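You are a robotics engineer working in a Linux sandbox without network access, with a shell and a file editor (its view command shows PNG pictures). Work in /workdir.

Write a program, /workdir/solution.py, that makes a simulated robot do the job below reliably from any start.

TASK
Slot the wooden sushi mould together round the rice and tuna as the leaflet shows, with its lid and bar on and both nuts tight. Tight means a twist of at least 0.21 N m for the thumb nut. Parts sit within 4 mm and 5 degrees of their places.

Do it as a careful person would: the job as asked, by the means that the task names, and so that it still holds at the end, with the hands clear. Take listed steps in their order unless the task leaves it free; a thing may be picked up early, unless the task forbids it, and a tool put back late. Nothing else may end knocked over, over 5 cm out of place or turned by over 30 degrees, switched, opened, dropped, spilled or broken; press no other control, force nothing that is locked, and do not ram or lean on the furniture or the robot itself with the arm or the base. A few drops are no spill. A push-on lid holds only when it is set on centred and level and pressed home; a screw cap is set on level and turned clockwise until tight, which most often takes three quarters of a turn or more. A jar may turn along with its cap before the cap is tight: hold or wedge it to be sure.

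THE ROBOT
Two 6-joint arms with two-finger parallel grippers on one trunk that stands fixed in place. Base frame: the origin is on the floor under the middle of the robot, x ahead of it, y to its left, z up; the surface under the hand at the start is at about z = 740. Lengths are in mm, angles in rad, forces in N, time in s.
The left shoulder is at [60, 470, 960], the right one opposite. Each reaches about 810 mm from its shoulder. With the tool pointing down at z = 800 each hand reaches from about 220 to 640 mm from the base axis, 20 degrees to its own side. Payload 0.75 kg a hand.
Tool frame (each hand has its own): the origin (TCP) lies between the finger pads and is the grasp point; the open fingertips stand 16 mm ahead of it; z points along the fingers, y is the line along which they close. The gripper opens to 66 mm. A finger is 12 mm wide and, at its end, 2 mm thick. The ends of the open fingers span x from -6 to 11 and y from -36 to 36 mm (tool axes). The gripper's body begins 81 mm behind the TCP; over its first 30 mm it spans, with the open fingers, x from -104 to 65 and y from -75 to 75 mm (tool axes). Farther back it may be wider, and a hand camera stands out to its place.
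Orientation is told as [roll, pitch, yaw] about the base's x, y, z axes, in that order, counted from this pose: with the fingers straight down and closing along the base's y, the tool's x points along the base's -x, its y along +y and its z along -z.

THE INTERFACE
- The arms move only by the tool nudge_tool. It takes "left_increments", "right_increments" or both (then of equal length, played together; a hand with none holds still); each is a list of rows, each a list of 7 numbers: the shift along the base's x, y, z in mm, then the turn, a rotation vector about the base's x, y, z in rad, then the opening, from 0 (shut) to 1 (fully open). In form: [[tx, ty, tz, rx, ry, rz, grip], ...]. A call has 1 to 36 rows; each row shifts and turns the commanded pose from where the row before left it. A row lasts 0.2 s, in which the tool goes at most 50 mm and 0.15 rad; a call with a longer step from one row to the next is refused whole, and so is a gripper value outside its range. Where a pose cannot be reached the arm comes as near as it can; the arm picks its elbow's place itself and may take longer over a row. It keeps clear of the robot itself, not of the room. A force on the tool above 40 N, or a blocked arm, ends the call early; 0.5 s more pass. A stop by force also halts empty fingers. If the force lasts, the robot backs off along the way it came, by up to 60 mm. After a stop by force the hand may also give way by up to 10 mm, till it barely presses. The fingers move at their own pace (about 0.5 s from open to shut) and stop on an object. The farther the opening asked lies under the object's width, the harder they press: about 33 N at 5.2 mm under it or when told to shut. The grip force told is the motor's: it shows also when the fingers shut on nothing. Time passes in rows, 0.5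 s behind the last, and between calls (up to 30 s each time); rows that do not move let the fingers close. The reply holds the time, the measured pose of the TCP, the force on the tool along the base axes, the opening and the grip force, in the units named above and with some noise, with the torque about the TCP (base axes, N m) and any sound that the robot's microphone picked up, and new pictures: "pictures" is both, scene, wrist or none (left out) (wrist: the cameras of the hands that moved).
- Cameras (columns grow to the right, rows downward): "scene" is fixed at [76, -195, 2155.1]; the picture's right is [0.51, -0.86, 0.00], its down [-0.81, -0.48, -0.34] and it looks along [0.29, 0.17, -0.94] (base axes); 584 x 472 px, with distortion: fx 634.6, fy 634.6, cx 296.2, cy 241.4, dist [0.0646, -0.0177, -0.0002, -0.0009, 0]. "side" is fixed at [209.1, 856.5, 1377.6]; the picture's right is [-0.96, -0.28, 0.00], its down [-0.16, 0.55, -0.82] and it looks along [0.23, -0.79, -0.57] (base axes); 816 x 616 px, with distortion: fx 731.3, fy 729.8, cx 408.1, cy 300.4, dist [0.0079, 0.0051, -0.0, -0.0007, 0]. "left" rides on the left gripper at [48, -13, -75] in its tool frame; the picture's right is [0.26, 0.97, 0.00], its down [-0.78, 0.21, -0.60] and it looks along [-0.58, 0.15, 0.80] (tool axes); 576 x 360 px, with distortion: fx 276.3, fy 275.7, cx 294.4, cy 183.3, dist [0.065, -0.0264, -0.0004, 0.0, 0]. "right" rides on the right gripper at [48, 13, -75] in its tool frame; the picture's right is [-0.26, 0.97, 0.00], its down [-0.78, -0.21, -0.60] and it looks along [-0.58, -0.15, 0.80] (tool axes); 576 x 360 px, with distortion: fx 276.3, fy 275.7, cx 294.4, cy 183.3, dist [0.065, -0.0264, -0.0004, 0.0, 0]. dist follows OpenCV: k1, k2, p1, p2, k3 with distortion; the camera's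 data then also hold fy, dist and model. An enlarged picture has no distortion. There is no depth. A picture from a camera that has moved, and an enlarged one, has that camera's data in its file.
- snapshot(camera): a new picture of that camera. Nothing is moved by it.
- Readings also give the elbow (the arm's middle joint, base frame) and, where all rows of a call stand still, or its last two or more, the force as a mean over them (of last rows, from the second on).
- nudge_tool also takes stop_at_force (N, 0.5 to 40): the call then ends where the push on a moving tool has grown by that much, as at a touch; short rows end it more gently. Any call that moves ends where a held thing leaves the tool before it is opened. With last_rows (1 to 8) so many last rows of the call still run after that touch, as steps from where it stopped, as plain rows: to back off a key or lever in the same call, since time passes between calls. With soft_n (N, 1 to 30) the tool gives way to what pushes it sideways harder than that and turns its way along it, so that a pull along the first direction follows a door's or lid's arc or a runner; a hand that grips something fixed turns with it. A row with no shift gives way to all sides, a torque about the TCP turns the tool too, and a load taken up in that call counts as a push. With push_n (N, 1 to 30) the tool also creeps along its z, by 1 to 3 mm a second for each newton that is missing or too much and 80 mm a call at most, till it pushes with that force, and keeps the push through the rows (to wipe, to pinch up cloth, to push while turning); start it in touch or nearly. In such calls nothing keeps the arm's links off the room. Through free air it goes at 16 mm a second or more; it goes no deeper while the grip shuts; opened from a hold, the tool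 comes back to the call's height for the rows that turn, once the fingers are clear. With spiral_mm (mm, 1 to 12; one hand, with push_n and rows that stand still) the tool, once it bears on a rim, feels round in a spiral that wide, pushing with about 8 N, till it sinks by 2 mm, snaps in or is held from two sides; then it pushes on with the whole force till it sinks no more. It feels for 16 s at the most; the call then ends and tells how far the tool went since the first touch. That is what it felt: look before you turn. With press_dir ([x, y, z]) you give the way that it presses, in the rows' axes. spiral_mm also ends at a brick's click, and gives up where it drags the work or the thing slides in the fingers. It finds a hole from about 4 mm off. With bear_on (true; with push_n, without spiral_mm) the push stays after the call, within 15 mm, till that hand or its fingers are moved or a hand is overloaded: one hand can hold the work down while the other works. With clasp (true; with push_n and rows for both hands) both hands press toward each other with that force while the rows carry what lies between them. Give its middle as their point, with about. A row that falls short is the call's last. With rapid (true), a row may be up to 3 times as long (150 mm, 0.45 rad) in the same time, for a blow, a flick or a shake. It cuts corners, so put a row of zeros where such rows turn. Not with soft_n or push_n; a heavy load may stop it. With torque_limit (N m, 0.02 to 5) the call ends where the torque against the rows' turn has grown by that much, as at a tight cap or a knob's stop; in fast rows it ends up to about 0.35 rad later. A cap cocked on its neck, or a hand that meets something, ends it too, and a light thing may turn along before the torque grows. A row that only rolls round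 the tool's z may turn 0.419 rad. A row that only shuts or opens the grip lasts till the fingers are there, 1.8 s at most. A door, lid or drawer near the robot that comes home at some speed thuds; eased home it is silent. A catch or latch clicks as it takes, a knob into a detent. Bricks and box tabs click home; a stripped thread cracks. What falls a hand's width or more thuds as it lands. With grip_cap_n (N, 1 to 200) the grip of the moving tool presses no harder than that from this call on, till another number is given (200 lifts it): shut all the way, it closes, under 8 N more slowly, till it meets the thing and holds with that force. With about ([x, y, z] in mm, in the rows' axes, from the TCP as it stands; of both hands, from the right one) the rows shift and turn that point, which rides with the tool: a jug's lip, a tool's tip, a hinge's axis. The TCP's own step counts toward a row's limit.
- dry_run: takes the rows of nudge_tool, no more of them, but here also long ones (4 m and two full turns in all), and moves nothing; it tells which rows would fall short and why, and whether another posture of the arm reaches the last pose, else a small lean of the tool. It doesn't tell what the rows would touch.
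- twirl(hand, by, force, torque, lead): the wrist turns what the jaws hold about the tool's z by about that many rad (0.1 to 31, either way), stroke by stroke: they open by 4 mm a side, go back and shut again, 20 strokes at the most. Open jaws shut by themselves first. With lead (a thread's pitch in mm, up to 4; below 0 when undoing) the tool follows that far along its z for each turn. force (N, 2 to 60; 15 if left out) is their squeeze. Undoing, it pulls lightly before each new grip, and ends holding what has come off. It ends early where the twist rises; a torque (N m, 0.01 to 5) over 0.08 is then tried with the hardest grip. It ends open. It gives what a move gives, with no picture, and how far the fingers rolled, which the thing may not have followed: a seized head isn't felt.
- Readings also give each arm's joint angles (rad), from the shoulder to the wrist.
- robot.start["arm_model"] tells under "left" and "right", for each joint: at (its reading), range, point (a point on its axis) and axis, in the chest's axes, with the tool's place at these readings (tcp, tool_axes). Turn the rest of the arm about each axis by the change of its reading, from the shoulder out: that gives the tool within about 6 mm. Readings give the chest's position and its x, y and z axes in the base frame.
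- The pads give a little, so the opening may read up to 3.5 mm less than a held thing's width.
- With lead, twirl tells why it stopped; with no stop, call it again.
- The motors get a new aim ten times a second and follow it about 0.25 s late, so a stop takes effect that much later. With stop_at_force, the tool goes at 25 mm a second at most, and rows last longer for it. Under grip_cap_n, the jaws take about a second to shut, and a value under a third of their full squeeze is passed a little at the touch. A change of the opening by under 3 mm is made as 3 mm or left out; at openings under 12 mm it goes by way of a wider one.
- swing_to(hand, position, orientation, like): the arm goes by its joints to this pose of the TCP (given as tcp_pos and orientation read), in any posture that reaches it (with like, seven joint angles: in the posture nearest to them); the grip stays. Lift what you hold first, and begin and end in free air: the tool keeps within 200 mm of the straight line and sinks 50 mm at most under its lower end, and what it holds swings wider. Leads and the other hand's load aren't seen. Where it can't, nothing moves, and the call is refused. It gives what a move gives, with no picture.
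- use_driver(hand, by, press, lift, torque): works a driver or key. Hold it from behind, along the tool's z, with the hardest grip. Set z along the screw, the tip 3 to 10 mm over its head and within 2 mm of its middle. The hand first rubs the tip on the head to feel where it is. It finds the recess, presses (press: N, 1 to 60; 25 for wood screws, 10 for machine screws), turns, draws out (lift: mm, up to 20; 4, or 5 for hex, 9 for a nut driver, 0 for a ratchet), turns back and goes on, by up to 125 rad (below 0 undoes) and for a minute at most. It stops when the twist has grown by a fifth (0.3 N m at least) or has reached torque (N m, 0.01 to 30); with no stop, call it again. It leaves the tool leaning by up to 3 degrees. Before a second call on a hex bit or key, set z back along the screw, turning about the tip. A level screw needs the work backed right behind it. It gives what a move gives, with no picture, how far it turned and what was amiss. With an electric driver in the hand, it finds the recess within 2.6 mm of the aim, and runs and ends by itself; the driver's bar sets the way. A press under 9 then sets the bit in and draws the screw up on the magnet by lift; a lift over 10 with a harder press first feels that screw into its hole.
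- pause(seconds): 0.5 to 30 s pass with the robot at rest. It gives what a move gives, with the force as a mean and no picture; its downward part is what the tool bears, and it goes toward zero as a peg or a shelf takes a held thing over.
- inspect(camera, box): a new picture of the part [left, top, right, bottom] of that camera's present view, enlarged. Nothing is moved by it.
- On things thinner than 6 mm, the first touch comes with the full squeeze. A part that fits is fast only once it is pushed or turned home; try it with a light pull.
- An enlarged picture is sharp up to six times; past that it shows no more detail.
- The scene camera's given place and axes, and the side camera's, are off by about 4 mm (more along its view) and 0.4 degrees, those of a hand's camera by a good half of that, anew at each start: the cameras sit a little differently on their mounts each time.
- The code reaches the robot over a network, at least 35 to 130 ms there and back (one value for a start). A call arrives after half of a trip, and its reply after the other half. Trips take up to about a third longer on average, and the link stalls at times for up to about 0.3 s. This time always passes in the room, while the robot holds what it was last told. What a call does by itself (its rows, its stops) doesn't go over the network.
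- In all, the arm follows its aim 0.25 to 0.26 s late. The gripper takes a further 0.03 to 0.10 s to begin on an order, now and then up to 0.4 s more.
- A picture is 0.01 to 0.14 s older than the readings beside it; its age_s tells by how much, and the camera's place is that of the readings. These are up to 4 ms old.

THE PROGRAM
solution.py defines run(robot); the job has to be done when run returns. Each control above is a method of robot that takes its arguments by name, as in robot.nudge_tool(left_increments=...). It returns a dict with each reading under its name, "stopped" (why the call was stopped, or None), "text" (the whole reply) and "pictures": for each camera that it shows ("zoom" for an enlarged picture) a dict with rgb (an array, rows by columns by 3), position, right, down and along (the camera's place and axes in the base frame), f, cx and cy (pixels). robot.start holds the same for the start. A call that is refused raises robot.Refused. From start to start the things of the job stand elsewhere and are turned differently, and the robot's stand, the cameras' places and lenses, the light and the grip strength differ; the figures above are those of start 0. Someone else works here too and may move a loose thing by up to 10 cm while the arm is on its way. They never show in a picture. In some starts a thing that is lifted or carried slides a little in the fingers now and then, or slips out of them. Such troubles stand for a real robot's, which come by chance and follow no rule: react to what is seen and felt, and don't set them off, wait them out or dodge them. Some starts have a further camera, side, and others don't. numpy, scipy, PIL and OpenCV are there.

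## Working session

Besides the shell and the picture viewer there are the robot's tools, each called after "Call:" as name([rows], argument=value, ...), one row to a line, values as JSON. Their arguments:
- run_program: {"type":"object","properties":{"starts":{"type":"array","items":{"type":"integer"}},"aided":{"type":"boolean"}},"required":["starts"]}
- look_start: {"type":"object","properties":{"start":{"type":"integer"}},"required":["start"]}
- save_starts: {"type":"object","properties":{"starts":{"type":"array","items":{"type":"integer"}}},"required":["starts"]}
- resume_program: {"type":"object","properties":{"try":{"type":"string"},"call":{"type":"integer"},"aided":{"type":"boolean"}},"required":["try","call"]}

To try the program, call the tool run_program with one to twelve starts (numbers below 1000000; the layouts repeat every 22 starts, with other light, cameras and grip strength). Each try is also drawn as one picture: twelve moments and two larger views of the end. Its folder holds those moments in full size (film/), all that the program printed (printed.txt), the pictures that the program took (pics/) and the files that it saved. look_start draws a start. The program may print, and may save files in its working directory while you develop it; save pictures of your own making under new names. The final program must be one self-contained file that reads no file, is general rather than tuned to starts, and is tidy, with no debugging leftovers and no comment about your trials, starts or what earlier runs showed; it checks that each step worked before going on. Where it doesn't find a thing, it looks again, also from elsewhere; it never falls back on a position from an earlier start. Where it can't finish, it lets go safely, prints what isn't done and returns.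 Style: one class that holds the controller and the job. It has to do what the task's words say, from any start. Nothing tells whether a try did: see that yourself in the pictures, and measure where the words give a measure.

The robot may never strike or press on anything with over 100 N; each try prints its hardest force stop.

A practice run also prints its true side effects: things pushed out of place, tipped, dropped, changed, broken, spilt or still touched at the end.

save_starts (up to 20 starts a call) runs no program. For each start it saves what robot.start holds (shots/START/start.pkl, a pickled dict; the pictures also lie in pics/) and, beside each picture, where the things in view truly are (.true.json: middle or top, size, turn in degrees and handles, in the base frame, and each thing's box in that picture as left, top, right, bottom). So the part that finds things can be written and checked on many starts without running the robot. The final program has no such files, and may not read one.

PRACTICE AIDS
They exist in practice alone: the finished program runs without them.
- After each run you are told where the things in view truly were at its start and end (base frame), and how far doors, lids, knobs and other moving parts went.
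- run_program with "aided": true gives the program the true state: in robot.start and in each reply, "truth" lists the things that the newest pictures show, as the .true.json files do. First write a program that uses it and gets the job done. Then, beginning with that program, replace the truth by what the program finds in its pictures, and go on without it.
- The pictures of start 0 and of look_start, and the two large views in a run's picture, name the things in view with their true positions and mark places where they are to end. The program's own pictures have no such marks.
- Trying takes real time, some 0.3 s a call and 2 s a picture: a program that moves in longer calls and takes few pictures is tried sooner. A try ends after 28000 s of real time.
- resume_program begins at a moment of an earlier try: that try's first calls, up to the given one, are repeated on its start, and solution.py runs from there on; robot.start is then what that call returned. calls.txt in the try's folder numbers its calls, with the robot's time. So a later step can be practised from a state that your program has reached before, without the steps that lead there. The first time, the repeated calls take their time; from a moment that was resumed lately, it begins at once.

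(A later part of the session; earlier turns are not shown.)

```bash
cd /workdir/dev; cat src/c_models.py
```

```text
# ------------------------------------------------------------------ the parts (origin under the middle, x lengthwise)

POST, STUD_TOP = 126.0, 132.0


def slotted(length, slot, slot_side):
    """A wall with two cross slots, cut from above (slot_side 1) or from below (-1)."""
    spine, teeth = ((0, 24.5), (24.5, 50)) if slot_side > 0 else ((25.5, 50), (0, 25.5))
    tooth = length / 2 - slot - 6.6
    return solid([block(length, 12, *spine), block(2 * slot - 13.2, 12, *teeth)]
                 + [block(tooth, 12, *teeth, x=side * (length - tooth) / 2) for side in (-1, 1)])


def mould_base():
    pieces = [block(290, 130, 0, 2), block(288, 127, 2, 19.8, bevel=1.5), block(159, 49, 17, 28, bevel=1.5)]
    for side in (-1, 1):
        pieces += [block(120, 10, 17, 27.5, y=43 * side, bevel=1.5), block(28, 80, 17, 27.3, x=POST * side, bevel=1),
                   rod(17, 27.3, 96, POST * side), rod(8, 96, STUD_TOP, POST * side, bevel=1)]
    return solid(pieces)


MODELS = {
    'base': mould_base(),
    'rice': solid([block(155, 46, 0, 24, bevel=4)], creased=False, rough=0.8),
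    'tuna': solid([block(76, 46, 0, 11, bevel=2)], rough=0.4),
    'long wall': slotted(220, 86, 1),
    'end wall': slotted(110, 31, -1),
    'lid': solid([block(157, 48, 0, 14, bevel=1.5), block(70, 24, 11, 32, bevel=1.5)]),
    'bar': solid([block(290, 26, 0, 14)], [rod(9.6, 0, 14, POST * side) for side in (-1, 1)]),
    'nut': solid([rod(30, 0, 16, bevel=1)], [rod(8, 0, 16)]),
    'board': solid([block(800, 300, 0, 9, bevel=2)]),
}
# Where the fingers take a part: how far from its middle, its width there, the lowest place for
# their tips and the top; and how hard they squeeze (N).
HOLDS = {kind: Record(reach=reach, width=width, low=low, top=top, squeeze=squeeze)
         for kind, (reach, width, low, top, squeeze) in {
             'rice': (30, 46, 9, 24, 4), 'tuna': (12, 46, 2.5, 11, 4), 'long wall': (60, 12, 43, 50, 200),
             'end wall': (36, 12, 43, 50, 200), 'lid': (24, 24, 19, 32, 200), 'bar': (120, 26, 3, 14, 200),
             'nut': (0, 30, 3, 16, 200)}.items()}

def seat_at(kind, place, hover, fit, press, lead=(0, 0, 25), spin=0.0):
    """A part's place on the base.

    It comes by way of lead to this hover, must be aligned there within fit, and is pressed so far down (mm).
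    """
    return Record(kind=kind, goal=pose(place, Z * spin), hover=hover, fit=fit, press=press, lead=np.array(lead))


# The leaflet's steps, in their order.
SEATS = [seat_at('rice', (0, 0, 28), 6, 1.0, 1),
         *[seat_at('tuna', (39 * side, 0, 52), 5, 1.0, 1, (8 * side, 0, 25)) for side in (1, -1)],
         *[seat_at('long wall', (0, 31 * side, 20), 12, 0.9, 3, (0, 12 * side, 40)) for side in (1, -1)],
         *[seat_at('end wall', (86 * side, 0, 20), 54, 0.8, 4, spin=np.pi / 2) for side in (-1, 1)],
         seat_at('lid', (0, 0, 63), 11, 0.8, 2),
         seat_at('bar', (0, 0, 96), 40, 0.6, 2),
         *[seat_at('nut', (POST * side, 0, 110), 26, 0.6, 0) for side in (-1, 1)]]
# What it costs to put a part down and take it anew, beside the costs of awkward grasps.
DETOUR = 6.0
# How a part may shift unseen: lying on the table (in its own axes), and held (in the hand's).
NUDGED, SLID = spread((7, 7, 1), (1, 1, 4)), spread((5, 0.5, 5), (1, 7, 1))
# The table under the board with the leaflet leaning behind it (in the board's frame), and the robot's own deck.
DESK = solid([block(1600, 1000, -40, 0),
              wedge(np.array([[230 * x, 400 if y > 0 else 270 + 100 * z, 135 + 135 * z] for x, y, z in SIGNS], float))])
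DECK = solid([block(500, 1200, 600, 825, x=-65)])


# ------------------------------------------------------------------ the arms

DOWN = np.diag([-1.0, 1.0, -1.0])
JOINTS = [0, 1, 3, 4, 5, 6]
FULL_GAP = 66.0
# How far each joint trails its command for friction, and the run it needs to slide evenly (rad).
FRICTION, RUN_UP = np.array([4, 16, 9, 6, 7, 6]) / 1000, 0.012
# What the model of the arm's errors leaves unexplained.
WANDER = spread(0.8, 0.15)
FINGERTIP = np.array([3.8, 0.0, 15.7])
# Sections through a finger: tool z, least and greatest x, inner and outer face beyond half the gap.
FINGER = np.array([[15.7, -1.2, 8.7, 0.0, 1.8], [-22, -14.0, 15.9, 3.4, 19.2],
                   [-50, -24, 29, 6, 28], [-81, -27, 26, 6, 28]])
HAND_BODY = solid([block(70, 150, -115, -81, x=-10), block(70, 44, -150, -83, x=-69),
                   block(30, 54, -112, -81, x=50), block(70, 54, -215, -115, x=-5)])
LINK = solid([block(90, 100, -45, 345)])
# The wrist in the tool's frame, how far from the shoulder it may go, and the elbow's least bend.
WRIST, STRETCH, LEAST_BEND = np.array([0, 0, -199.7]), 592.0, 0.31
# How much wider than a part the fingers open to take it, and to let it go.
OPENING, RELEASE = 16, 7


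@functools.lru_cache(maxsize=None)
def fingers(gap, blunt=False):
    """Both fingers at this opening; blunt ones lack the very tips, which may brush what is near."""
    sections = FINGER.copy()
    sections[0] += 0.12 * blunt * (FINGER[1] - FINGER[0])
    return solid([wedge(np.array([[ends[z][1 + x], side * (gap / 2 + ends[z][3 + y]), ends[z][0]]
                                  for x, y, z in SIGNS.clip(0)]))
                  for ends in zip(sections, sections[1:]) for side in (-1, 1)], creased=False)


def pinch(place, spin, pitch, roll=0.0):
    """A hand from above with its TCP at this place; pitch turns it about its closing line, roll across that."""
    return pose(place, Z * spin) @ pose(turn=X * roll) @ pose(turn=Y * pitch) @ pose(turn=DOWN)


def spins(kind):
    """The turns about its upright that leave a part looking the same."""
    count = 16 if kind == 'nut' else 2
    return np.arange(count) * 2 * np.pi / count


@functools.lru_cache(maxsize=None)
def grasps(kind):
    """Ways to take a part: the hand's pose in its frame before and after the fingers square it, and a cost."""
    hold, found = HOLDS[kind], []
    pitches, rolls = np.linspace(-0.75, 0.75, 11), (0, -0.1, 0.1, -0.2, 0.2, -0.3, 0.3, -0.45, 0.45)
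    shifts = np.unique(np.linspace(-hold.reach, hold.reach, 9))
    for spin, pitch, roll, shift in itertools.product(spins(kind), pitches, rolls, shifts):
        height = hold.low + 2.5 * abs(pitch) + abs(roll) * (hold.width + OPENING) / 2
        if roll and (kind == 'nut' or height + abs(roll) * hold.width / 2 > hold.top - 2):
            continue
        tips = pose(-FINGERTIP * (kind != 'nut', 0, 1))
        found.append(Record(askew=pinch((shift, 0, height), spin, pitch, roll) @ tips, roll=roll,
                            square=pinch((shift, 0, height), spin, pitch) @ tips,
                            cost=4 * pitch ** 2 + 15 * abs(roll) + (shift / 25) ** 2 / (1 + abs(shift) / 50)))
    return found


def within_reach(hand):
    """A hand's pose in its shoulder's frame, shifted level as far as the arm's length demands."""
    wrist = apply(hand, WRIST)
    excess = norm(wrist[:2]) - np.sqrt(max(STRETCH ** 2 - wrist[2] ** 2, 0))
    return pose(-max(excess, 0) * unit(wrist * (1, 1, 0))) @ hand


def forward(chain, angles):
    """The tool's pose, its steps per joint turn (in its own axes), and the joints' places."""
    frame, axes, places = np.eye(4), [], []
    for axis, point, turn in zip(chain.axes, chain.points, angles - chain.home):
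        axes.append(frame[:3, :3] @ axis)
        places.append(apply(frame, point))
        rotation = cv2.Rodrigues(axis * turn)[0]
        frame = frame @ pose(point - rotation @ point, rotation)
    frame, axes, places = frame @ chain.tool, np.array(axes), np.array(places)
    return frame, np.r_[(np.cross(axes, frame[:3, 3] - places) @ frame[:3, :3]).T, (axes @ frame[:3, :3]).T], places


def solve(chain, frame, angles=None):
    """The joint angles that bring the tool to the pose, or as near as they can."""
    angles = (chain.home if angles is None else angles).copy()
    scale = np.repeat((1.0, 200.0), 3)
    for _ in range(40):
        reached, jacobian, _ = forward(chain, angles)
        jacobian = jacobian * scale[:, None]
        step = np.linalg.solve(jacobian.T @ jacobian + np.eye(6), jacobian.T @ (offset(reached, frame) * scale))
        angles += step * min(1.0, 0.4 / (np.abs(step).max() + 1e-12))
        angles[2] = max(angles[2], chain.limits[2, 0])
        if np.abs(step).max() < 1e-5:
            break
    angles[5] = wrap(angles[5])
    return angles
```

```bash
cd /workdir/dev; cat src/d_estimate.py
```

```text
# ------------------------------------------------------------------ the controller and the job

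class MouldBuilder:
    """Assembles the sushi mould.

    One Kalman filter holds the poses of all parts and cameras and the errors of the arms' joints.
    Every picture corrects it through the parts' edges, and every move is planned from it.
    """

    def __init__(self, robot):
        self.robot, self.reply = robot, robot.start
        self.random = np.random.default_rng(0)
        self.state, self.doubt = np.zeros(0), np.zeros((0, 0))
        self.parts, self.board, self.base = [], None, None
        self.left, self.right = self.arms = [self.add_arm(name) for name in ('left', 'right')]
        self.scene = self.add_camera('scene', None, spread((3, 3, 6), 0.3))

    # -------------------------------------------------------------- what is known

    def add_unknowns(self, doubt):
        slot = slice(len(self.state), len(self.state) + len(doubt))
        self.state, self.doubt = np.r_[self.state, np.zeros(len(doubt))], np.pad(self.doubt, (0, len(doubt)))
        self.doubt[slot, slot] = doubt
        return slot

    def add_node(self, name, parent, rest, doubt, **more):
        return Record(slot=self.add_unknowns(doubt), name=name, parent=parent, rest=rest, chain=None, **more)

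    def add_camera(self, name, arm, doubt):
        lens = make_view(self.robot.start['pictures'][name])
        lens.image = lens.rgb = None
        return self.add_node(name, arm, inverse(arm.reading) @ lens.frame if arm else lens.frame, doubt, lens=lens)

    def add_arm(self, name):
        model = self.reply['arm_model'][name]
        home, points, axes, limits = (np.array(model[key])[JOINTS] for key in ('at', 'point', 'axis', 'range'))
        shoulder = points[1]
        stand = self.add_node('stand', None, pose(shoulder + self.reply['chest position']), spread(4, 0.4))
        arm = self.add_node(name, stand, np.eye(4), WANDER, side=np.sign(shoulder[1]), grip=1.0, held=None)
        tool = pose(model['tcp'] - shoulder, Rotation.from_matrix(np.transpose(model['tool_axes'])).as_matrix())
        arm.chain = Record(home=home, points=points - shoulder, axes=unit(axes), limits=limits, tool=tool)
        arm.bias = self.add_unknowns(np.diag([0.02, 0.02, 0.02, 0.05, 0.05, 0.04]) ** 2)
        self.read(arm)
        arm.shoulder = stand.rest[:3, 3]
        arm.command, arm.trim, arm.way = arm.angles, np.zeros(6), np.zeros(6)
        arm.camera = self.add_camera(name, arm, spread(2.2, 0.25))
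        return arm

    def add_part(self, kind, frame, doubt):
        part = self.add_node(kind, None, frame, doubt, model=MODELS[kind], goal=None)
        self.parts.append(part)
        return part

    def read(self, arm, reading=None):
        """Takes over the arm's readings from the last reply, or this pose as it is read."""
        if reading is None:
            turn = Rotation.from_euler('xyz', self.reply[arm.name + '_orientation']).as_matrix()
            reading = pose(self.reply[arm.name + '_tcp_pos'], turn @ DOWN)
            arm.angles = np.array(self.reply[arm.name + '_joint angles'])[JOINTS]
            arm.gap = self.reply[arm.name + '_finger_gap']
        arm.reading, arm.angles = reading, solve(arm.chain, inverse(arm.parent.rest) @ reading, arm.angles)

    def locate(self, node):
        """A node's pose, and how it steps (in its own axes) with each unknown."""
        if node is None:
            return np.eye(4), np.zeros((6, len(self.state)))
        frame, steps = self.locate(node.parent)
        if node.chain:
            tool, jacobian, _ = forward(node.chain, node.angles + self.state[node.bias])
            frame, steps = frame @ tool, carried(tool) @ steps
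            steps[:, node.bias] += jacobian
        own = moved(node.rest, self.state[node.slot])
        steps = carried(own) @ steps
        steps[:, node.slot] += np.eye(6)
        return frame @ own, steps

    def where(self, node):
        return self.locate(node)[0]

    def relation(self, one, two):
        """The second node's pose in the frame of the first, and its steps."""
        (first, first_steps), (second, second_steps) = self.locate(one), self.locate(two)
        frame = inverse(first) @ second
        return frame, second_steps - carried(frame) @ first_steps

    def loosen(self, node, doubt):
        self.doubt[node.slot, node.slot] += doubt

    def attach(self, part, parent):
        """From now on the part moves with this parent."""
        change = np.eye(len(self.state))
        part.rest, change[part.slot] = self.relation(parent, part)
        part.parent, self.state[part.slot] = parent, 0
        self.doubt = change @ self.doubt @ change.T

    def relations(self, camera, parts):
        frames, steps = zip(*(self.relation(camera, part) for part in parts))
        return frames, np.concatenate(steps)

    def correct(self, camera, parts, fit, doubt):
        """Takes fitted poses into the filter; doubt is what the fit started from."""
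        steps, before = self.relations(camera, parts)[1], self.state
        gain = self.doubt @ steps.T @ np.linalg.inv(doubt)
        for _ in range(3):
            miss = np.concatenate([offset(*pair) for pair in zip(self.relations(camera, parts)[0], fit.frames)])
            self.state = before + gain @ (miss + steps @ (self.state - before))
        doubt = self.doubt + gain @ (fit.doubt - doubt) @ gain.T
        self.doubt = (doubt + doubt.T) / 2

    # -------------------------------------------------------------- looking

    def arm_solids(self, arm, angles=None, jaws=None):
        """The fingers, the hand's body, the forearm and the upper arm as (solid, pose), now or at these readings."""
        stand = self.where(arm.parent)
        tool, _, places = forward(arm.chain, (arm.angles if angles is None else angles) + self.state[arm.bias])
        hand, places = stand @ moved(tool, self.state[arm.slot]), apply(stand, places)
        solids = [(jaws or fingers(round(arm.gap)), hand), (HAND_BODY, hand)]
        for start, end in (places[[2, 4]], places[[1, 2]]):
            along = unit(end - start)
            side = unit(np.cross(along, Z) + 1e-6 * Y)
            solids.append((LINK, pose(start, np.c_[np.cross(side, along), side, along])))
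        return solids

    def blockers(self, camera):
        """What may hide an edge from this camera: (owner, solid, inverse pose, margin)."""
        found = [(part, part.model, self.where(part), -0.2) for part in self.parts if part.name != 'board']
        for arm in self.arms:
            solids = self.arm_solids(arm)
            found += [(arm, *solids[0], 1.2)] if arm is camera.parent else [(arm, *each, 4.0) for each in solids]
        return [(owner, model, inverse(frame), margin) for owner, model, frame, margin in found]

    def visible_edges(self, view, camera, part, blockers):
        """The part's edges that this picture should show, some pixels apart."""
        frame, eye = self.relation(camera, part)[0], self.where(camera)[:3, 3]
        edges = outline(part.model, inverse(frame)[:3, 3])
        edges = edges[in_picture(view, apply(frame, edges[:, :3]))]
        ends = [project(view, apply(frame, edges[:, :3] + reach * edges[:, 3:6])) for reach in (0, SPACING)]
        edges = edges[np.diff(np.cumsum(norm(ends[1] - ends[0])) // 5, prepend=0) > 0]
        for owner, model, back, margin in blockers:
            points = apply(self.where(part), edges[:, :3])
            if owner is not part:
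                edges = edges[~hides(model, apply(back, eye), apply(back, points + 2 * unit(eye - points)), margin)]
        return edges

    def match(self, view, camera, parts, edges):
        """Fits these parts together; takes in those that the picture bears out, and returns them."""
        while parts:
            frames, steps = self.relations(camera, parts)
            doubt = steps @ self.doubt @ steps.T + block_diag(*[spread(0.1, 0.05)] * len(parts))
            fit = fit_edges(view, frames, edges, doubt, self.random)
            self.note(view, camera, parts, frames, edges, fit)
            good = fit.support > 0.45
            if good.all():
                self.correct(camera, parts, fit, doubt)
                break
            parts, edges = (list(itertools.compress(each, good)) for each in (parts, edges))
        return parts

    def examine(self, view, camera, parts):
        """Fits all of these parts that show well enough; returns those found, and those missed."""
        blockers = self.blockers(camera)
        edges = [self.visible_edges(view, camera, part, blockers) for part in parts]
        shown = [len(each) >= 15 for each in edges]
        parts, edges = (list(itertools.compress(each, shown)) for each in (parts, edges))
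        found = self.match(view, camera, parts, edges)
        return found, [part for part in parts if part not in found]

    def find_fingertips(self, arm, view):
        """Learns how the camera sits on the open hand."""
        tips = self.add_node('fingertips', arm, np.eye(4), spread(0.05, 0.01), model=fingers(FULL_GAP))
        edges = self.visible_edges(view, arm.camera, tips, [])
        return self.match(view, arm.camera, [tips], [edges[edges[:, 2] > -15]])

    def note(self, *a):
        pass

    def log(self, *a):
        pass

    def film(self, *a):
        pass

    def photograph(self, camera, points=None):
        """A new picture, enlarged round these points."""
        lens = camera.lens
        middle, half = lens.size / 2, lens.size / 2
        if points is not None:
            pixels = project(lens, apply(inverse(self.where(camera)), points)).clip(0, lens.size)
            half = half * np.clip((np.ptp(pixels, axis=0) / lens.size).max() + 0.03, 1 / 6, 1)
            middle = ((pixels.min(0) + pixels.max(0)) / 2).clip(half, lens.size - half)
        box = [int(each) for each in (*(middle - half), *(middle + half))]
        view = make_view(self.robot.inspect(camera=camera.name, box=box)['pictures']['zoom'])
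        if camera.parent:
            self.read(camera.parent, view.frame @ inverse(camera.rest))
        return view

    def corners(self, parts):
        return np.concatenate([apply(self.where(part), part.model.box) for part in parts])

    def reconsider(self, view, camera, part, doubt):
        """Takes a part to have shifted, within this doubt, if the picture bears that out clearly better."""
        edges = [self.visible_edges(view, camera, part, self.blockers(camera))]
        if len(edges[0]) < 15:
            return False
        frames, steps = self.relations(camera, [part])
        known = steps @ self.doubt @ steps.T + spread(0.1, 0.05)
        stayed, shifted = (fit_edges(view, frames, edges, known + more, self.random) for more in (0, doubt))
        self.note(view, camera, [part], frames, edges, shifted)
        if shifted.support[0] < max(0.5, stayed.support[0] + 0.08):
            return False
        self.loosen(part, doubt)
        self.correct(camera, [part], shifted, known + doubt)
        self.loosen(part, doubt / 30)
        return True

    def look(self, camera, around=None, suspect=None, doubt=None):
        """Corrects all parts by a new picture, in which the suspect may have shifted; returns those missed."""
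        view = self.photograph(camera, self.corners(around) if around else None)
        if suspect is None:
            return self.examine(view, camera, self.parts)[1]
        missed = self.examine(view, camera, [part for part in self.parts if part is not suspect])[1]
        self.reconsider(view, camera, suspect, doubt)
        return missed + self.examine(view, camera, [suspect])[1]
```

```bash
cd /workdir/dev; cat src/e_motion.py
```

```text
    # -------------------------------------------------------------- moving

    def other(self, arm):
        return self.right if arm is self.left else self.left

    def aim(self, arm, hand, near=None):
        """The joint readings at which the hand truly has this pose."""
        local = inverse(self.where(arm.parent)) @ hand @ inverse(moved(arm.rest, self.state[arm.slot]))
        return solve(arm.chain, local, near) - self.state[arm.bias]

    def take(self, reply):
        """Takes in a move's reply; the farther a hand has gone, the less is known of its place."""
        self.reply = reply
        for arm in self.arms:
            before = arm.reading
            self.read(arm)
            gone = norm(offset(before, arm.reading) * np.repeat((1, 150), 3))
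            kept = np.exp(-(gone + 15 * (gone > 0.3)) / 400)
            self.state[arm.slot] *= kept
            self.doubt[arm.slot] *= kept
            self.doubt[:, arm.slot] *= kept
            self.loosen(arm, (1 - kept ** 2) * WANDER)

    def send(self, commands, **options):
        """Plays joint commands, given for each arm that moves, as rows. False if they were cut short."""
        rows = {}
        for arm, path in commands.items():
            frames = [forward(arm.chain, angles)[0] for angles in [arm.command, *path]]
            rows[arm] = np.array([np.r_[end[:3, 3] - start[:3, 3], rotvec(end @ inverse(start))]
                                  for start, end in zip(frames, frames[1:])])
        splits = np.max([np.maximum(norm(each[:, :3]) / 48, norm(each[:, 3:]) / 0.145) for each in rows.values()], 0)
        splits = splits.astype(int) + 1
        rows = {arm: np.repeat(each / splits[:, None], splits, 0) for arm, each in rows.items()}
        for first in range(0, splits.sum(), 36):
            self.take(self.robot.nudge_tool(**options, **{
                arm.name + '_increments': [[*row, arm.grip] for row in each[first:first + 36].tolist()]
                for arm, each in rows.items()}))
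            if self.reply['stopped'] or 'out of reach' in self.reply['text']:
                for arm in commands:
                    arm.command = arm.angles
                return False
        for arm, path in commands.items():
            arm.command = path[-1]
        return True

    def commands(self, arm, path):
        """The commands that take the joints along the path in spite of their sag and friction."""
        commands, last = [], arm.angles
        for angles in path:
            going = np.abs(angles - last) > 0.001
            arm.way, last = np.where(going, np.sign(angles - last), arm.way), np.where(going, angles, last)
            commands.append(angles + arm.trim + arm.way * FRICTION)
            commands[-1][2] = max(commands[-1][2], LEAST_BEND)
        return commands

    def follow(self, arm, path, free=True):
        """Takes the joints along a path. In free air the miss at its end tells how the arm sags."""
        if not self.send({arm: self.commands(arm, path)}):
            return False
        if free:
            miss = (path[-1] - arm.angles).clip(-0.03, 0.03)
            arm.trim = (arm.trim + miss - 0.4 * miss.clip(-0.0015, 0.0015)).clip(-0.1, 0.1)
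        return True

    def line(self, arm, start, end, pace):
        """Joint angles from one set to another, with the hand's height changing evenly; pace is in mm a row."""
        first, last = (forward(arm.chain, angles)[0] for angles in (start, end))
        swing = np.abs(end - start) @ (0.6, 0.4, 0.4, 0.6, 0.5, 0.6)
        count = int(max(norm(last[:3, 3] - first[:3, 3]), 300 * swing) / pace) + 1
        path = []
        for share in np.arange(1, count) / count:
            angles = start + share * (end - start)
            frame = forward(arm.chain, angles)[0]
            frame[2, 3] = first[2, 3] + share * (last[2, 3] - first[2, 3])
            path.append(solve(arm.chain, within_reach(frame), angles))
        return [*path, end]

    def go(self, arm, hand, pace=6.0, free=True):
        """Moves the hand straight to a true pose nearby."""
        start = self.where(arm)
        step = offset(start, self.reachable(arm, hand))
        count, path = int(max(norm(step[:3]), 150 * norm(step[3:])) / pace) + 1, [arm.angles]
        for share in np.arange(1, count + 1) / count:
            path.append(self.aim(arm, moved(start, share * step), path[-1]))
        return self.follow(arm, path[1:], free)

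    def glide(self, arm, hand, lead):
        """Comes to a pose from a little way off, slowly and with every joint sliding, which lands best."""
        end = self.aim(arm, hand, arm.angles)
        run = end - self.aim(arm, self.reachable(arm, pose(lead) @ hand), end)
        way = np.where(np.abs(run) > 0.002, np.sign(run), (1, 1, 1, -1, 1, 1))
        start = end - way * np.maximum(np.abs(run), RUN_UP)
        path = self.line(arm, arm.angles, start, 10.0)
        count = max(10, round(norm(lead) / 3))
        return self.follow(arm, [*path, start, *np.linspace(start, end, count + 1)[1:]])

    def reachable(self, arm, hand):
        """The pose, drawn toward the shoulder if it lies beyond the arm's reach."""
        stand = self.where(arm.parent)
        return stand @ within_reach(inverse(stand) @ hand)

    def obstacles(self, *but):
        """All that the arms must keep clear of, as (solid, pose)."""
        found = [(DECK, np.eye(4))] + [(part.model, self.where(part)) for part in self.parts if part not in but]
        return found + [(DESK, self.where(self.board))] if self.board else found

    def room(self, arm, angles, gap, obstacles, load=()):
        """The arm's least clearance at these readings, with its load given as (solid, pose in the hand)."""
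        solids = self.arm_solids(arm, angles, fingers(round(gap), True))[:3]
        solids += [(model, solids[0][1] @ frame) for model, frame in load]
        return min(separation(model, other, back @ frame) - 4 * (model in (HAND_BODY, LINK))
                   for model, back in [(model, inverse(frame)) for model, frame in solids] for other, frame in obstacles)

    def travel(self, arm, hand):
        """Takes the hand to a pose in free air, over whatever is in the way."""
        start, hand = self.where(arm), self.reachable(arm, hand)
        obstacles = self.obstacles(arm.held) + self.arm_solids(self.other(arm))
        load = [(arm.held.model, self.relation(arm, arm.held)[0])] if arm.held else []
        end, pace, routes = self.aim(arm, hand), 25 if arm.held else 32, []
        for rise in range(0, 181, 30):
            height = max(start[2, 3], hand[2, 3]) + rise
            up, over = (self.aim(arm, self.reachable(arm, lifted(frame, height - frame[2, 3])), near)
                        for frame, near in ((start, arm.angles), (hand, end)))
            across = self.line(arm, up, over, pace)
            room = min(self.room(arm, angles, arm.gap, obstacles, load) for angles in [up, *across])
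            routes.append((room, self.line(arm, arm.angles, up, pace) + across + self.line(arm, over, end, pace / 2)))
            if room > 18 or height > 1030:
                break
        room, path = max(routes, key=lambda route: route[0])
        self.log('travel', arm.name, hand[:3, 3], 'room', round(room), 'rise', rise)
        if not self.follow(arm, path):
            raise Setback(f'the {arm.name} arm was stopped on its way')

    def set_grip(self, arm, gap, squeeze=200):
        arm.grip = float(np.clip(gap / FULL_GAP, 0, 1))
        self.send({arm: [arm.command] * (2 if gap else 8)}, grip_cap_n=squeeze)

    def view_pose(self, arm, target, azimuth, elevation, distance):
        """The hand's pose from which its camera sees the target just over the fingertips."""
        sight = -pose(turn=Z * azimuth)[:3, :3] @ (np.cos(elevation), 0, np.sin(elevation))
        ray = arm.camera.rest[:3, :3] @ unit(Z - 0.2 * Y)
        turn = Rotation.align_vectors([sight, unit(np.cross(Z, sight))], [ray, Y], weights=[100, 1])[0].as_matrix()
        return pose(target - sight * distance - turn @ arm.camera.rest[:3, 3], turn)

    def stand_by(self, arm, hand):
        """Takes the open hand to this pose, unless it is there."""
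        if norm(offset(self.where(arm), self.reachable(arm, hand)) * np.repeat((1, 150), 3)) > 30:
            arm.grip = 1.0
            self.travel(arm, hand)

    def park(self, arm):
        """Takes the hand back over the robot's deck, out of the scene camera's view of the table."""
        self.stand_by(arm, pinch((70, 190 * arm.side, 1010), -arm.side * np.pi / 2, 0))

    def watch(self, arm):
        """Takes the hand to where its camera sees the other hand work at the mould."""
        self.stand_by(arm, self.view_pose(arm, apply(self.where(self.base), 60 * Z), arm.side, 0.6, 400))
```

```bash
cd /workdir/dev; cat src/f_handle.py; cat exp2.py tools.py ed.py build.py
```

```text
    # -------------------------------------------------------------- choosing a grasp

    def strain(self, arm, hand):
        """A cost for how far the arm must stretch or fold to have its hand at this pose."""
        away = norm(apply(hand, WRIST) - arm.shoulder)
        return np.inf if away > STRETCH else (max(away - 520, 300 - away, 0) / 30) ** 2

    def feasible(self, arm, hand, gap, obstacles, margin=1.5):
        """Whether the joints allow this pose with some play, and the arm touches nothing there."""
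        angles, (least, most) = self.aim(arm, hand), arm.chain.limits.T
        return ((np.minimum(angles - least, most - angles) > (0.2, 0.05, 0.3, 0.3, 0.2, 0.25)).all() and angles[4] > 0.3
                and self.room(arm, angles, gap, obstacles) > margin)

    def fittings(self, arm, hold, seat):
        """The poses in which a part that is held so could go into its seat, each with its cost."""
        if abs(hold[0, 3]) > 50 or seat.kind == 'nut' and hold[2, 2] > -0.997:
            return []
        goals = [seat.goal @ pose(turn=Z * spin) for spin in spins(seat.kind)]
        base = self.where(self.base)
        costs = [self.strain(arm, lifted(base @ goal @ hold, seat.hover + 10)) for goal in goals]
        return [(cost, goal) for cost, goal in zip(costs, goals) if cost < np.inf]

    def fits_in(self, arm, part, hand):
        """Whether the hand has room to let go of the part at this pose."""
        return self.feasible(arm, hand, HOLDS[part.name].width + RELEASE, self.obstacles(part))

    def plan(self, part, seat):
        """The arm and grasp that take the part to its seat, or failing that, nearer to it."""
        frame, options = self.where(part), []
        for arm, grasp in itertools.product(self.arms, grasps(part.name)):
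            cost = grasp.cost + self.strain(arm, frame @ grasp.askew)
            if cost < np.inf:
                options += [(cost + more, arm, grasp, goal)
                            for more, goal in [(DETOUR, None), *self.fittings(arm, grasp.square, seat)]]
        obstacles = self.obstacles()
        takes = functools.lru_cache(maxsize=None)(
            lambda arm, grasp: self.feasible(arm, frame @ grasp.askew, HOLDS[part.name].width + OPENING, obstacles))
        for cost, arm, grasp, goal in sorted(options, key=lambda option: option[0]):
            if takes(arm, grasp) and (goal is None or self.fits_in(arm, part, self.where(self.base) @ goal @ grasp.square)):
                self.log('PLAN', part.name, arm.name, 'cost', round(cost, 1), 'direct' if goal is not None else 'DETOUR', grasp.square[:3, 3], 'pitch', np.arccos(-grasp.square[2, 2]).round(2), 'roll', grasp.roll)
                return arm, grasp
        raise Setback(f'no hand can take the {part.name}')

    # -------------------------------------------------------------- taking and setting down

    def close_in(self, arm, part, hold, gap):
        """Brings the open fingers round a part, looking on the way; hold is the hand's pose in the part's frame."""
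        def hand(rise=0):
            return lifted(self.where(part) @ hold, rise)

        self.set_grip(arm, FULL_GAP)
        self.travel(arm, hand(90))
        if part in self.look(arm.camera, suspect=part, doubt=NUDGED):
            raise Setback(f'the {part.name} is not where it was')
        self.set_grip(arm, gap)
        self.travel(arm, hand(50))
        self.glide(arm, hand(25), 25 * Z)
        self.look(arm.camera, suspect=part, doubt=NUDGED)
        for attempt in range(6):
            self.glide(arm, hand(), 25 * Z)
            self.look(arm.camera)
            miss = offset(hand(), self.where(arm))
            self.log('  close_in', miss[:3], np.degrees(miss[3:]))
            if np.abs(miss[:3]).max() < 1.2 + 0.3 * attempt:
                return
        raise Setback(f'the fingers do not get round the {part.name}')

    def check_hold(self, arm):
        """Makes sure that the part is still in the fingers, and looks whether it has slid there."""
        part = arm.held
        if arm.gap < HOLDS[part.name].width - 6:
            raise Setback(f'the {part.name} is not in the fingers')
        across = carried(self.relation(arm, part)[0])
        self.loosen(part, across @ SLID @ across.T / 100)
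        self.look(arm.camera, suspect=part, doubt=across @ SLID @ across.T)
        self.log('  hold', arm.gap, offset(np.eye(4), pose(turn=DOWN) @ self.relation(part, arm)[0]) * np.repeat((1, 57.3), 3))

    def pick(self, arm, part, grasp):
        hold = HOLDS[part.name]
        self.close_in(arm, part, grasp.askew, hold.width + OPENING)
        self.set_grip(arm, 0, hold.squeeze)
        arm.held = part
        self.attach(part, arm)
        # The fingers bring the part into their middle and square it.
        x, y, _ = part.rest[:3, :3].T
        square = Rotation.align_vectors([Y * np.sign(y[1])], [y])[0].as_matrix() if part.name != 'nut' else np.eye(3)
        part.rest = pose(FINGERTIP, square) @ pose(-FINGERTIP) @ part.rest
        self.loosen(part, spread(1.2, 1.2 + 30 * abs(grasp.roll)))
        self.check_hold(arm)
        self.go(arm, lifted(self.where(arm), 35), pace=5)
        self.check_hold(arm)

    def inspect_work(self, arm, part):
        """Looks at the part through the working hand's camera and the other's; True if one of them finds it."""
        missed = [self.look(arm.camera), self.look(self.other(arm).camera, [self.base, part])]
        return any(part not in each for each in missed)

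    def carrying(self, arm, seat, rise=0.0):
        """The hand's pose at which the part that it holds is this high over the seat."""
        return self.where(seat.on) @ lifted(seat.goal, rise) @ self.relation(arm.held, arm)[0]

    def astray(self, part, seat, rise=0.0):
        """How far each corner of the part is from its place, along the axes of what it is to sit on."""
        return apply(self.relation(seat.on, part)[0], part.model.box) - apply(lifted(seat.goal, rise), part.model.box)

    def align(self, arm, seat):
        """Holds the part right over its seat."""
        part, lead = arm.held, self.where(seat.on)[:3, :3] @ seat.lead
        for attempt in range(12):
            self.glide(arm, self.carrying(arm, seat, seat.hover), lead)
            limit = seat.fit * (1 + attempt / 8)
            first = np.abs(self.astray(part, seat, seat.hover)).max(0)
            if attempt % 3 == 0 or first[:2].max() < limit:
                self.check_hold(arm)
                self.look(self.other(arm).camera, [self.base, part])
                miss = np.abs(self.astray(part, seat, seat.hover)).max(0)
                self.log('  align', attempt, first, miss)
                if miss[:2].max() < limit and miss[2] < 3:
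                    return

    def lower(self, arm, seat, bottom):
        """Lowers the part from its hover in short steps; False if something holds it up."""
        for rise in np.linspace(seat.hover, bottom, int((seat.hover - bottom) / 12) + 2)[1:]:
            self.go(arm, self.carrying(arm, seat, rise), pace=2.0, free=False)
            lag = self.astray(arm.held, seat, max(rise, 0))[:, 2].mean()
            self.log('  lower', round(rise), 'lag', round(lag, 1), np.abs(self.astray(arm.held, seat, max(rise, 0))).max(0), self.reply[arm.name + '_contact_force'])
            if lag > 5:
                return False
        return True

    def let_go(self, arm, parent):
        """Opens the fingers and lifts the hand off."""
        part, arm.held = arm.held, None
        self.attach(part, parent)
        self.set_grip(arm, HOLDS[part.name].width + (OPENING if HOLDS[part.name].width > 20 else RELEASE))
        self.go(arm, lifted(self.where(arm), 45), pace=5)
        self.set_grip(arm, FULL_GAP)
        self.loosen(part, spread(1, 1))

    def set_down(self, arm, seat):
        """Sets the part into its seat and lets go of it."""
        part = arm.held
        self.travel(arm, pose(self.where(seat.on)[:3, :3] @ seat.lead) @ self.carrying(arm, seat, seat.hover + 5))
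        self.check_hold(arm)
        self.look(self.other(arm).camera, [self.base, part])
        for _ in range(4):
            self.align(arm, seat)
            down = self.lower(arm, seat, -seat.press)
            self.check_hold(arm)
            self.look(self.other(arm).camera, [self.base, part])
            self.log('  down', down, np.abs(self.astray(part, seat)).max(0))
            self.film(part)
            if down and self.astray(part, seat)[:, 2].mean() < 2.5:
                break
            self.go(arm, self.carrying(arm, seat, seat.hover + 5), pace=4, free=False)
        else:
            raise Setback(f'the {part.name} does not go in')
        self.let_go(arm, seat.on)
        self.inspect_work(arm, part)
        self.log('  RELEASED', part.name, offset(seat.goal, self.relation(seat.on, part)[0]) * np.repeat((1, 57.3), 3))

    def free_spot(self, arm, seat):
        """A seat on the board for the held part, from where a hand can take it on well."""
        part, board = arm.held, self.where(self.board)
        hold, now = self.relation(part, arm)[0], self.relation(self.board, part)[0]
        above = lifted(self.where(self.base) @ seat.goal, seat.hover) @ pose(turn=DOWN)
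        next_arm = min(self.arms, key=lambda each: norm(apply(above, WRIST) - each.shoulder) - 70 * (each is arm))
        options = []
        for x, y, turn in itertools.product(range(-380, 381, 20), range(-130, 131, 20), np.linspace(-1.2, 1.2, 7)):
            goal = pose((x, y, self.board.model.high[2]), Z * (heading(now[:, 0]) + turn))
            if (np.abs(apply(goal, part.model.box)[:, :2]) < self.board.model.high[:2] - 8).all():
                cost = self.strain(arm, board @ goal @ hold) + 2 * self.strain(next_arm, board @ goal @ pose(turn=DOWN))
                options.append((cost + turn ** 2 + norm((goal - now)[:3, 3]) / 100, goal))
        others = [(each.model, self.where(each)) for each in self.parts if each not in (part, self.board)] + self.clips
        for cost, goal in sorted(options, key=lambda option: option[0]):
            back = inverse(board @ goal)
            if (cost < np.inf and all(separation(part.model, model, back @ frame) > 25 for model, frame in others)
                    and self.fits_in(arm, part, board @ goal @ hold)):
                self.log('  spot', (board @ goal)[:3, 3], cost)
                return Record(on=self.board, goal=goal, hover=8, lead=25 * Z, fit=6, press=2)
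        raise Setback(f'there is no room to put the {part.name} down')

    def fitting(self, arm, seat):
        """The seat, turned the way that suits the hand's present hold; None if no way does."""
        hold = self.relation(arm.held, arm)[0]
        for _, goal in sorted(self.fittings(arm, hold, seat), key=lambda option: option[0]):
            if self.fits_in(arm, arm.held, self.where(self.base) @ goal @ hold):
                return Record(**{**vars(seat), 'on': self.base, 'goal': goal})
        return None

    # -------------------------------------------------------------- bringing the base within reach

    def base_is_ready(self):
        """Whether the base lies flat on the table, before the board and along it."""
        flat = self.relation(self.board, self.base)[0]
        beyond = apply(flat, self.base.model.box)[:, 1].max() - self.board.model.low[1]
        self.log('ready?', beyond, flat[:3, 3], np.degrees(rotvec(flat)))
        return -35 < beyond < -1 and abs(flat[1, 0]) < 0.15

    def route(self):
        """Poses in which the base slides off the board, to lie before it and along it, past the other parts."""
        board, flat = self.where(self.board), self.relation(self.board, self.base)[0]
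        deck = strung(np.array([DECK.high[0], -400, 0]), np.array([DECK.high[0], 400, 0]))[::4]
        points = [apply(self.where(part), part.model.probes[::3]) for part in self.parts
                  if part not in (self.base, self.board)]
        points = apply(inverse(board), np.concatenate([deck, *points])) @ (1, 1j, 0)
        start, share = np.r_[flat[:2, 3], 150 * heading(flat[:, 0])], np.linspace(0, 1, 17)[:, None]
        middle, front = apply(inverse(board), (270, -30, 0))[0], self.board.model.low[1] - self.base.model.high[1] - 12
        bends, routes = np.c_[3 * share * (1 - share) ** 2, 3 * share ** 2 * (1 - share)], []
        for turn in [each for each in (-np.pi, 0, np.pi) if abs(150 * each - start[2]) < 300]:
            genes, scatter = np.zeros(7), np.full(7, 40.0)
            for _ in range(6):
                tries = genes + scatter * self.random.standard_normal((120, 7))
                ends = np.array([middle, front, 150 * turn]) + tries[:, None, 6:] * X
                paths = start + share * (ends - start) + bends @ tries[:, :6].reshape(-1, 2, 3)
                local = (points - paths @ [[1], [1j], [0]]) * np.exp(-1j * paths[..., 2:] / 150)
                gaps = np.maximum(abs(local.real) - self.base.model.high[0], abs(local.imag) - self.base.model.high[1])
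                costs = (((15 - gaps.min(2)).clip(0) ** 2).sum(1) / 30 + norm(np.diff(paths, axis=1)).sum(1) / 40
                         + (tries[:, 6] / 25) ** 2 + np.diff(paths[..., 1]).clip(0).sum(1) / 10)
                best = np.argsort(costs)[:15]
                genes, scatter = tries[best].mean(0), tries[best].std(0) + 3
                routes.append((costs[best[0]], paths[best[0]], gaps[best[0]].min(1)))
        cost, path, gaps = min(routes, key=lambda route: route[0])
        self.log('route', cost, gaps.round(), path[0], path[-1])
        tilt = rotvec(pose(turn=-Z * start[2] / 150) @ flat)
        return [board @ pose((x, y, flat[2, 3] * left), Z * turn / 150) @ pose(turn=tilt * left)
                for (x, y, turn), left in zip(path, 1 - share[:, 0])]

    def post_holds(self, frames, facing):
        """Each hand's pose on a post, in the base's frame, that is good at all these poses of the base; or None."""
        found, obstacles = {}, [self.obstacles(self.base) + [(self.base.model, frame)] for frame in frames]
        for arm in self.arms:
            holds = [(4 * pitch ** 2, pinch((POST * arm.side * facing, 0, 66), spin, pitch))
                     for spin in spins('nut') for pitch in np.linspace(-0.8, 0.8, 9)]
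            holds = [(cost + max(self.strain(arm, frame @ hold) for frame in frames), hold) for cost, hold in holds]
            for cost, hold in sorted(holds, key=lambda option: option[0]):
                if cost == np.inf:
                    return None
                angles = np.array([self.aim(arm, frame @ hold) for frame in frames])
                if np.ptp(angles[:, 5]) < 3 and all(self.feasible(arm, frame @ hold, 45, near, 8)
                                                    for frame, near in zip(frames, obstacles)):
                    found[arm] = hold
                    self.log('post', arm.name, cost, np.arccos(-hold[2, 2]))
                    obstacles = [near + self.arm_solids(arm, each) for near, each in zip(obstacles, angles)]
                    break
            else:
                return None
        return found

    def slide_base(self):
        """Slides the base by its two posts toward where both hands reach all of it, as far as one grasp serves."""
        route = self.route()
        facing = np.sign(route[-1][1, 0])
        for count in (17, 11, 7, 4):
            holds = self.post_holds([route[0], route[count // 2], route[count - 1]], facing)
            if holds:
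                break
        else:
            raise Setback('the hands cannot take the posts of the base')
        route = route[:count]
        self.log('stage', count)
        for arm in self.arms:
            self.close_in(arm, self.base, holds[arm], 45)
        for arm in self.arms:
            self.set_grip(arm, 0)
        self.log('posts', [arm.gap for arm in self.arms])
        holds = {arm: self.relation(self.base, arm)[0] for arm in self.arms}
        posts = np.array([holds[arm][:3, 3] for arm in self.arms])
        lead, last = np.zeros(3), {arm: arm.angles for arm in self.arms}
        for frame in [*route[1:], *[route[-1]] * 3]:
            drawn = pose(frame[:3, 3] + lead * (1, 1, 0), Z * lead[2]) @ pose(turn=frame[:3, :3])
            paths = {arm: np.linspace(last[arm], self.aim(arm, self.reachable(arm, drawn @ holds[arm]), last[arm]), 5)[1:]
                     for arm in self.arms}
            if not self.send({arm: self.commands(arm, path) for arm, path in paths.items()}):
                break
            last = {arm: path[-1] for arm, path in paths.items()}
            wanted, hands = apply(frame, posts), np.array([self.where(arm)[:3, 3] for arm in self.arms])
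            miss = np.r_[(wanted - hands).mean(0)[:2], wrap(heading(wanted[0] - wanted[1]) - heading(hands[0] - hands[1]))]
            lead = (lead + 0.6 * miss).clip((-40, -40, -0.25), (40, 40, 0.25))
            self.log('  slide', miss * (1, 1, 57.3), (wanted - hands)[:, 2], lead * (1, 1, 57.3), [self.reply[arm.name + '_contact_force'] for arm in self.arms])
        self.send({arm: [arm.angles + arm.trim] * 3 for arm in self.arms})
        self.base.rest = pose(-np.r_[miss[:2], 0]) @ frame @ pose(turn=-Z * miss[2])
        self.base.parent, self.state[self.base.slot] = None, 0
        self.loosen(self.base, spread(5, 2))
        for arm in self.arms:
            self.set_grip(arm, 45)
        for arm in self.arms:
            self.go(arm, lifted(self.where(arm), 95), pace=10)
            self.set_grip(arm, FULL_GAP)
        for arm in self.arms:
            self.watch(arm)
        for camera in (self.scene, self.left.camera, self.right.camera):
            self.look(camera, [self.base])
from tools import *
def calibrate(b):
    for arm in b.arms: b.park(arm)
    b.look(b.scene); b.look(b.scene,[b.board])
    for arm in b.arms:
        b.find_fingertips(arm,b.photograph(arm.camera)); b.flush()
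        for az,t in((2.0,apply(b.where(b.base),[0,0,20])),(2.9,[450,arm.side*250,760]),(1.0,[400,arm.side*150,760])):
            b.travel(arm,b.view_pose(arm,np.array(t),arm.side*az,1.0,360)); b.look(arm.camera)
        b.log(arm.name,b.state[arm.bias]*57.3,deg(b.state[arm.parent.slot]),deg(b.state[arm.camera.slot]),'trim',arm.trim*1e3)
        b.travel(arm,pinch((350,arm.side*400,980),0,0))
def face_base(b):
    if b.where(b.base)[1,0]<0:
        T=pose(turn=Z*np.pi); n=b.add_node('base',b.base,T,spread(.01,.01),model=b.base.model); b.attach(n,None); b.parts[b.parts.index(b.base)]=n; b.base=n
def install(b,seat):
    part=min([p for p in b.kind(seat.kind) if not p.goal],key=lambda p:norm(b.where(p)[:3,3]-(b.where(b.base)@seat.goal)[:3,3]))
    for _ in range(3):
        arm,grasp=b.plan(part,seat); b.watch(b.other(arm)); b.pick(arm,part,grasp); s=b.fitting(arm,seat)
        if s and seat.kind=='nut': part.goal=seat; return arm,s
        b.set_down(arm,s or b.free_spot(arm,seat))
        if s: part.goal=seat; return
def run(robot):
    b=begin(robot); b.from_truth()
    try:
        calibrate(b); b.mark('calibrated'); 
        for _ in range(4):
            if not b.base_is_ready(): b.slide_base()
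        face_base(b); b.log('base',deg(offset(np.eye(4),b.relation(b.board,b.base)[0]))); b.mark('slid')
        for i,seat in enumerate(SEATS[:9]): install(b,seat); b.mark(f'seat{i}')
    except Exception: b.log(traceback.format_exc()); print(traceback.format_exc()[-300:])
    b.flush()
import sys; sys.path.insert(0,'/workdir/dev')
from main import *
import main
from mont import mont
import pickle,time,os,io,traceback
np.set_printoptions(precision=1,suppress=True,linewidth=200)
KIND={'mould base':'base','rice bar':'rice','tuna slice':'tuna','long wall':'long wall','end wall':'end wall','mould lid':'lid','clamp bar':'bar','thumb nut':'nut','black cutting board':'board'}
def truepose(t):
    k=KIND[t['name']]; yaw=np.radians(t['yaw'])
    if k=='board' and np.sin(yaw)>0: yaw+=np.pi
    T=pose(t['centre'],[0,0,yaw])@pose(-MODELS[k].middle)
    if k=='board': T[2,3]=740
    return T
def dots(im,px,cols,k):
    for u,c in zip((px+.5)*k-.5,cols):
        if abs(u).max()<1e4: cv2.circle(im,(int(u[0]*16),int(u[1]*16)),int(11*k),c,-1,cv2.LINE_AA,4)
def canvas(v,k=1.5): return cv2.resize(v.rgb[:,:,::-1],None,fx=k,fy=k,interpolation=cv2.INTER_CUBIC)
def drawfit(im,v,edges,fit,k=1.5):
    dots(im,np.concatenate([project(v,apply(f,e[:,:3])) for f,e in zip(fit.frames,edges)]),[(0,255,0) if f>.35 else (255,0,255) for f in fit.found],k)
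def deg(x): x=np.array(x,float); x[...,3:]*=57.3; return x
SHARED={**{('m',k):v for k,v in MODELS.items()},**{('s',i):v for i,v in enumerate(SEATS)}}
class P(pickle.Pickler):
    ids={id(v):k for k,v in SHARED.items()}
    def persistent_id(self,o): return self.ids.get(id(o))
class U(pickle.Unpickler):
    def persistent_load(self,k): return SHARED[tuple(k)]
def load(f,robot=None,cls=None):
    d,extra=U(open(f,'rb')).load(); b=(cls or Logged).__new__(cls or Logged); vars(b).update(d); b.robot=robot; b.im=None
    for p in b.parts: p.model=MODELS[p.name]
    return b,extra
class Counting:
    def __init__(s,r): s.r=r; s.n=0; s.start=r.start; s.Refused=r.Refused
    def __getattr__(s,k):
        def f(**kw): s.n+=1; return getattr(s.r,k)(**kw)
        return f
class Logged(MouldBuilder):
    n=0; im=None; quiet=False
    def log(self,*a):
        if self.quiet: return
        with open('log.txt','a') as f: print(f"[{self.reply.get('time',0):.0f}]",*[round(x,2) if isinstance(x,float) else x for x in a],file=f)
    def save(self,f,extra=None):
        os.makedirs(os.path.dirname(f),exist_ok=True)
        d={k:v for k,v in vars(self).items() if k not in('robot','im')}; d['reply']={k:v for k,v in self.reply.items() if k!='pictures'}
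        P(open(f,'wb')).dump((d,extra))
    def mark(self,name): self.flush(); self.save(f'state/{name}.pkl'); self.log('MARK',name,'call',self.robot.n)
    def flush(self):
        if self.im is not None:
            os.makedirs('fit',exist_ok=True); cv2.imwrite(f'fit/{self.n:03d}_{self.cam}.jpg',self.im); self.im=None; self.log('    pic',self.n,self.cam,*self.txt)
    def photograph(self,camera,points=None):
        self.flush(); v=super().photograph(camera,points); self.n+=1; self.im=canvas(v); self.cam=camera.name; self.txt=[]
        self.save(f'look/{self.n:03d}.pkl',(camera.name,{k:x for k,x in vars(v).items() if k!='image'})); return v
    def note(self,view,camera,parts,frames,edges,fit):
        if self.im is None: return
        drawfit(self.im,view,edges,fit); self.txt+=[f'{p.name[:3]}{s*100:.0f}/{len(e)}' for p,s,e in zip(parts,fit.support,edges)]+['|']
    def look(self,*a,**k):
        r=super().look(*a,**k); self.flush(); return r
    def reconsider(self,view,camera,part,doubt):
        T=self.where(part); r=super().reconsider(view,camera,part,doubt)
        if r: self.log('  SHIFTED',part.name,deg(offset(T,self.where(part))))
        return r
    def take(self,reply):
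        super().take(reply); t=reply['text']
        if reply['stopped'] or 'out of reach' in t: self.log('STOP',t[:400].replace('\n',' / '))
        for k in reply:
            if 'sound' in k or 'heard' in k: self.log('SOUND',reply[k])
    def from_truth(self,truth=None):
        for t in truth or self.robot.start['truth']:
            if t['name'] in KIND: self.add_part(KIND[t['name']],truepose(t),spread(1.5,(t['tilt']+.5,t['tilt']+.5,.6)))
        self.base=self.kind('base')[0]; self.board=self.kind('board')[0]; self.clips=[(p.model,self.where(p)) for p in self.parts if 'wall' in p.name]
    def kind(self,k): return [p for p in self.parts if p.name==k]
    def film(self,part,half=110):
        if not getattr(self,'side',None): return
        v=self.side; p=apply(inverse(v.frame),apply(self.where(part),part.model.middle)); u=project(v,p); h=half*v.f/p[2]
        box=np.clip([u[0]-h*1.32,u[1]-h,u[0]+h*1.32,u[1]+h],0,np.r_[v.size,v.size])
        try: im=self.robot.inspect(camera='side',box=[int(x) for x in box])['pictures']['zoom']['rgb']
        except Exception: return
        os.makedirs('side',exist_ok=True); cv2.imwrite(f"side/{self.reply['time']:04.0f}.jpg",im[:,:,::-1])
def begin(robot):
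    b=Logged(Counting(robot))
    if 'side' in robot.start['pictures']: b.side=make_view(robot.start['pictures']['side']); b.side.image=b.side.rgb=None
    return b
def lookview(extra):
    v=extra[1]; return make_view(dict(rgb=v['rgb'],right=v['frame'][:3,0],down=v['frame'][:3,1],along=v['frame'][:3,2],position=v['frame'][:3,3],f=v['f'],cx=v['centre'][0],cy=v['centre'][1]))
def why(b,arm,hand,gap,obstacles):
    q=b.aim(arm,hand); names={id(v):k for k,v in MODELS.items()}; names.update({id(DECK):'deck',id(DESK):'desk'})
    S=b.arm_solids(arm,q,fingers(round(gap),True))[:3]
    r=min((separation(m,o,inverse(f)@g)-4*(n!='fing'),n,names.get(id(o),'arm')) for n,(m,f) in zip(('fing','body','link'),S) for o,g in obstacles)
    return q.round(2).tolist(),round(r[0],1),r[1:]
def sub(f,a,b):
    f='/workdir/dev/'+f; s=open(f).read(); assert s.count(a)==1,(f,s.count(a),a); open(f,'w').write(s.replace(a,b))
def swap(f,start,end,new):
    f='/workdir/dev/'+f; s=open(f).read(); a=s.index(start); b=s.index(end,a+1) if end else len(s); open(f,'w').write(s[:a]+new+s[b:])
A='src/a_geometry.py';B='src/b_vision.py';C='src/c_models.py';D='src/d_estimate.py';M='src/e_motion.py';H='src/f_handle.py';J='src/g_job.py'
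import glob,sys
open('/workdir/dev/main.py','w').write(''.join(open(f).read() for f in sorted(glob.glob('/workdir/dev/src/*.py'))))
```

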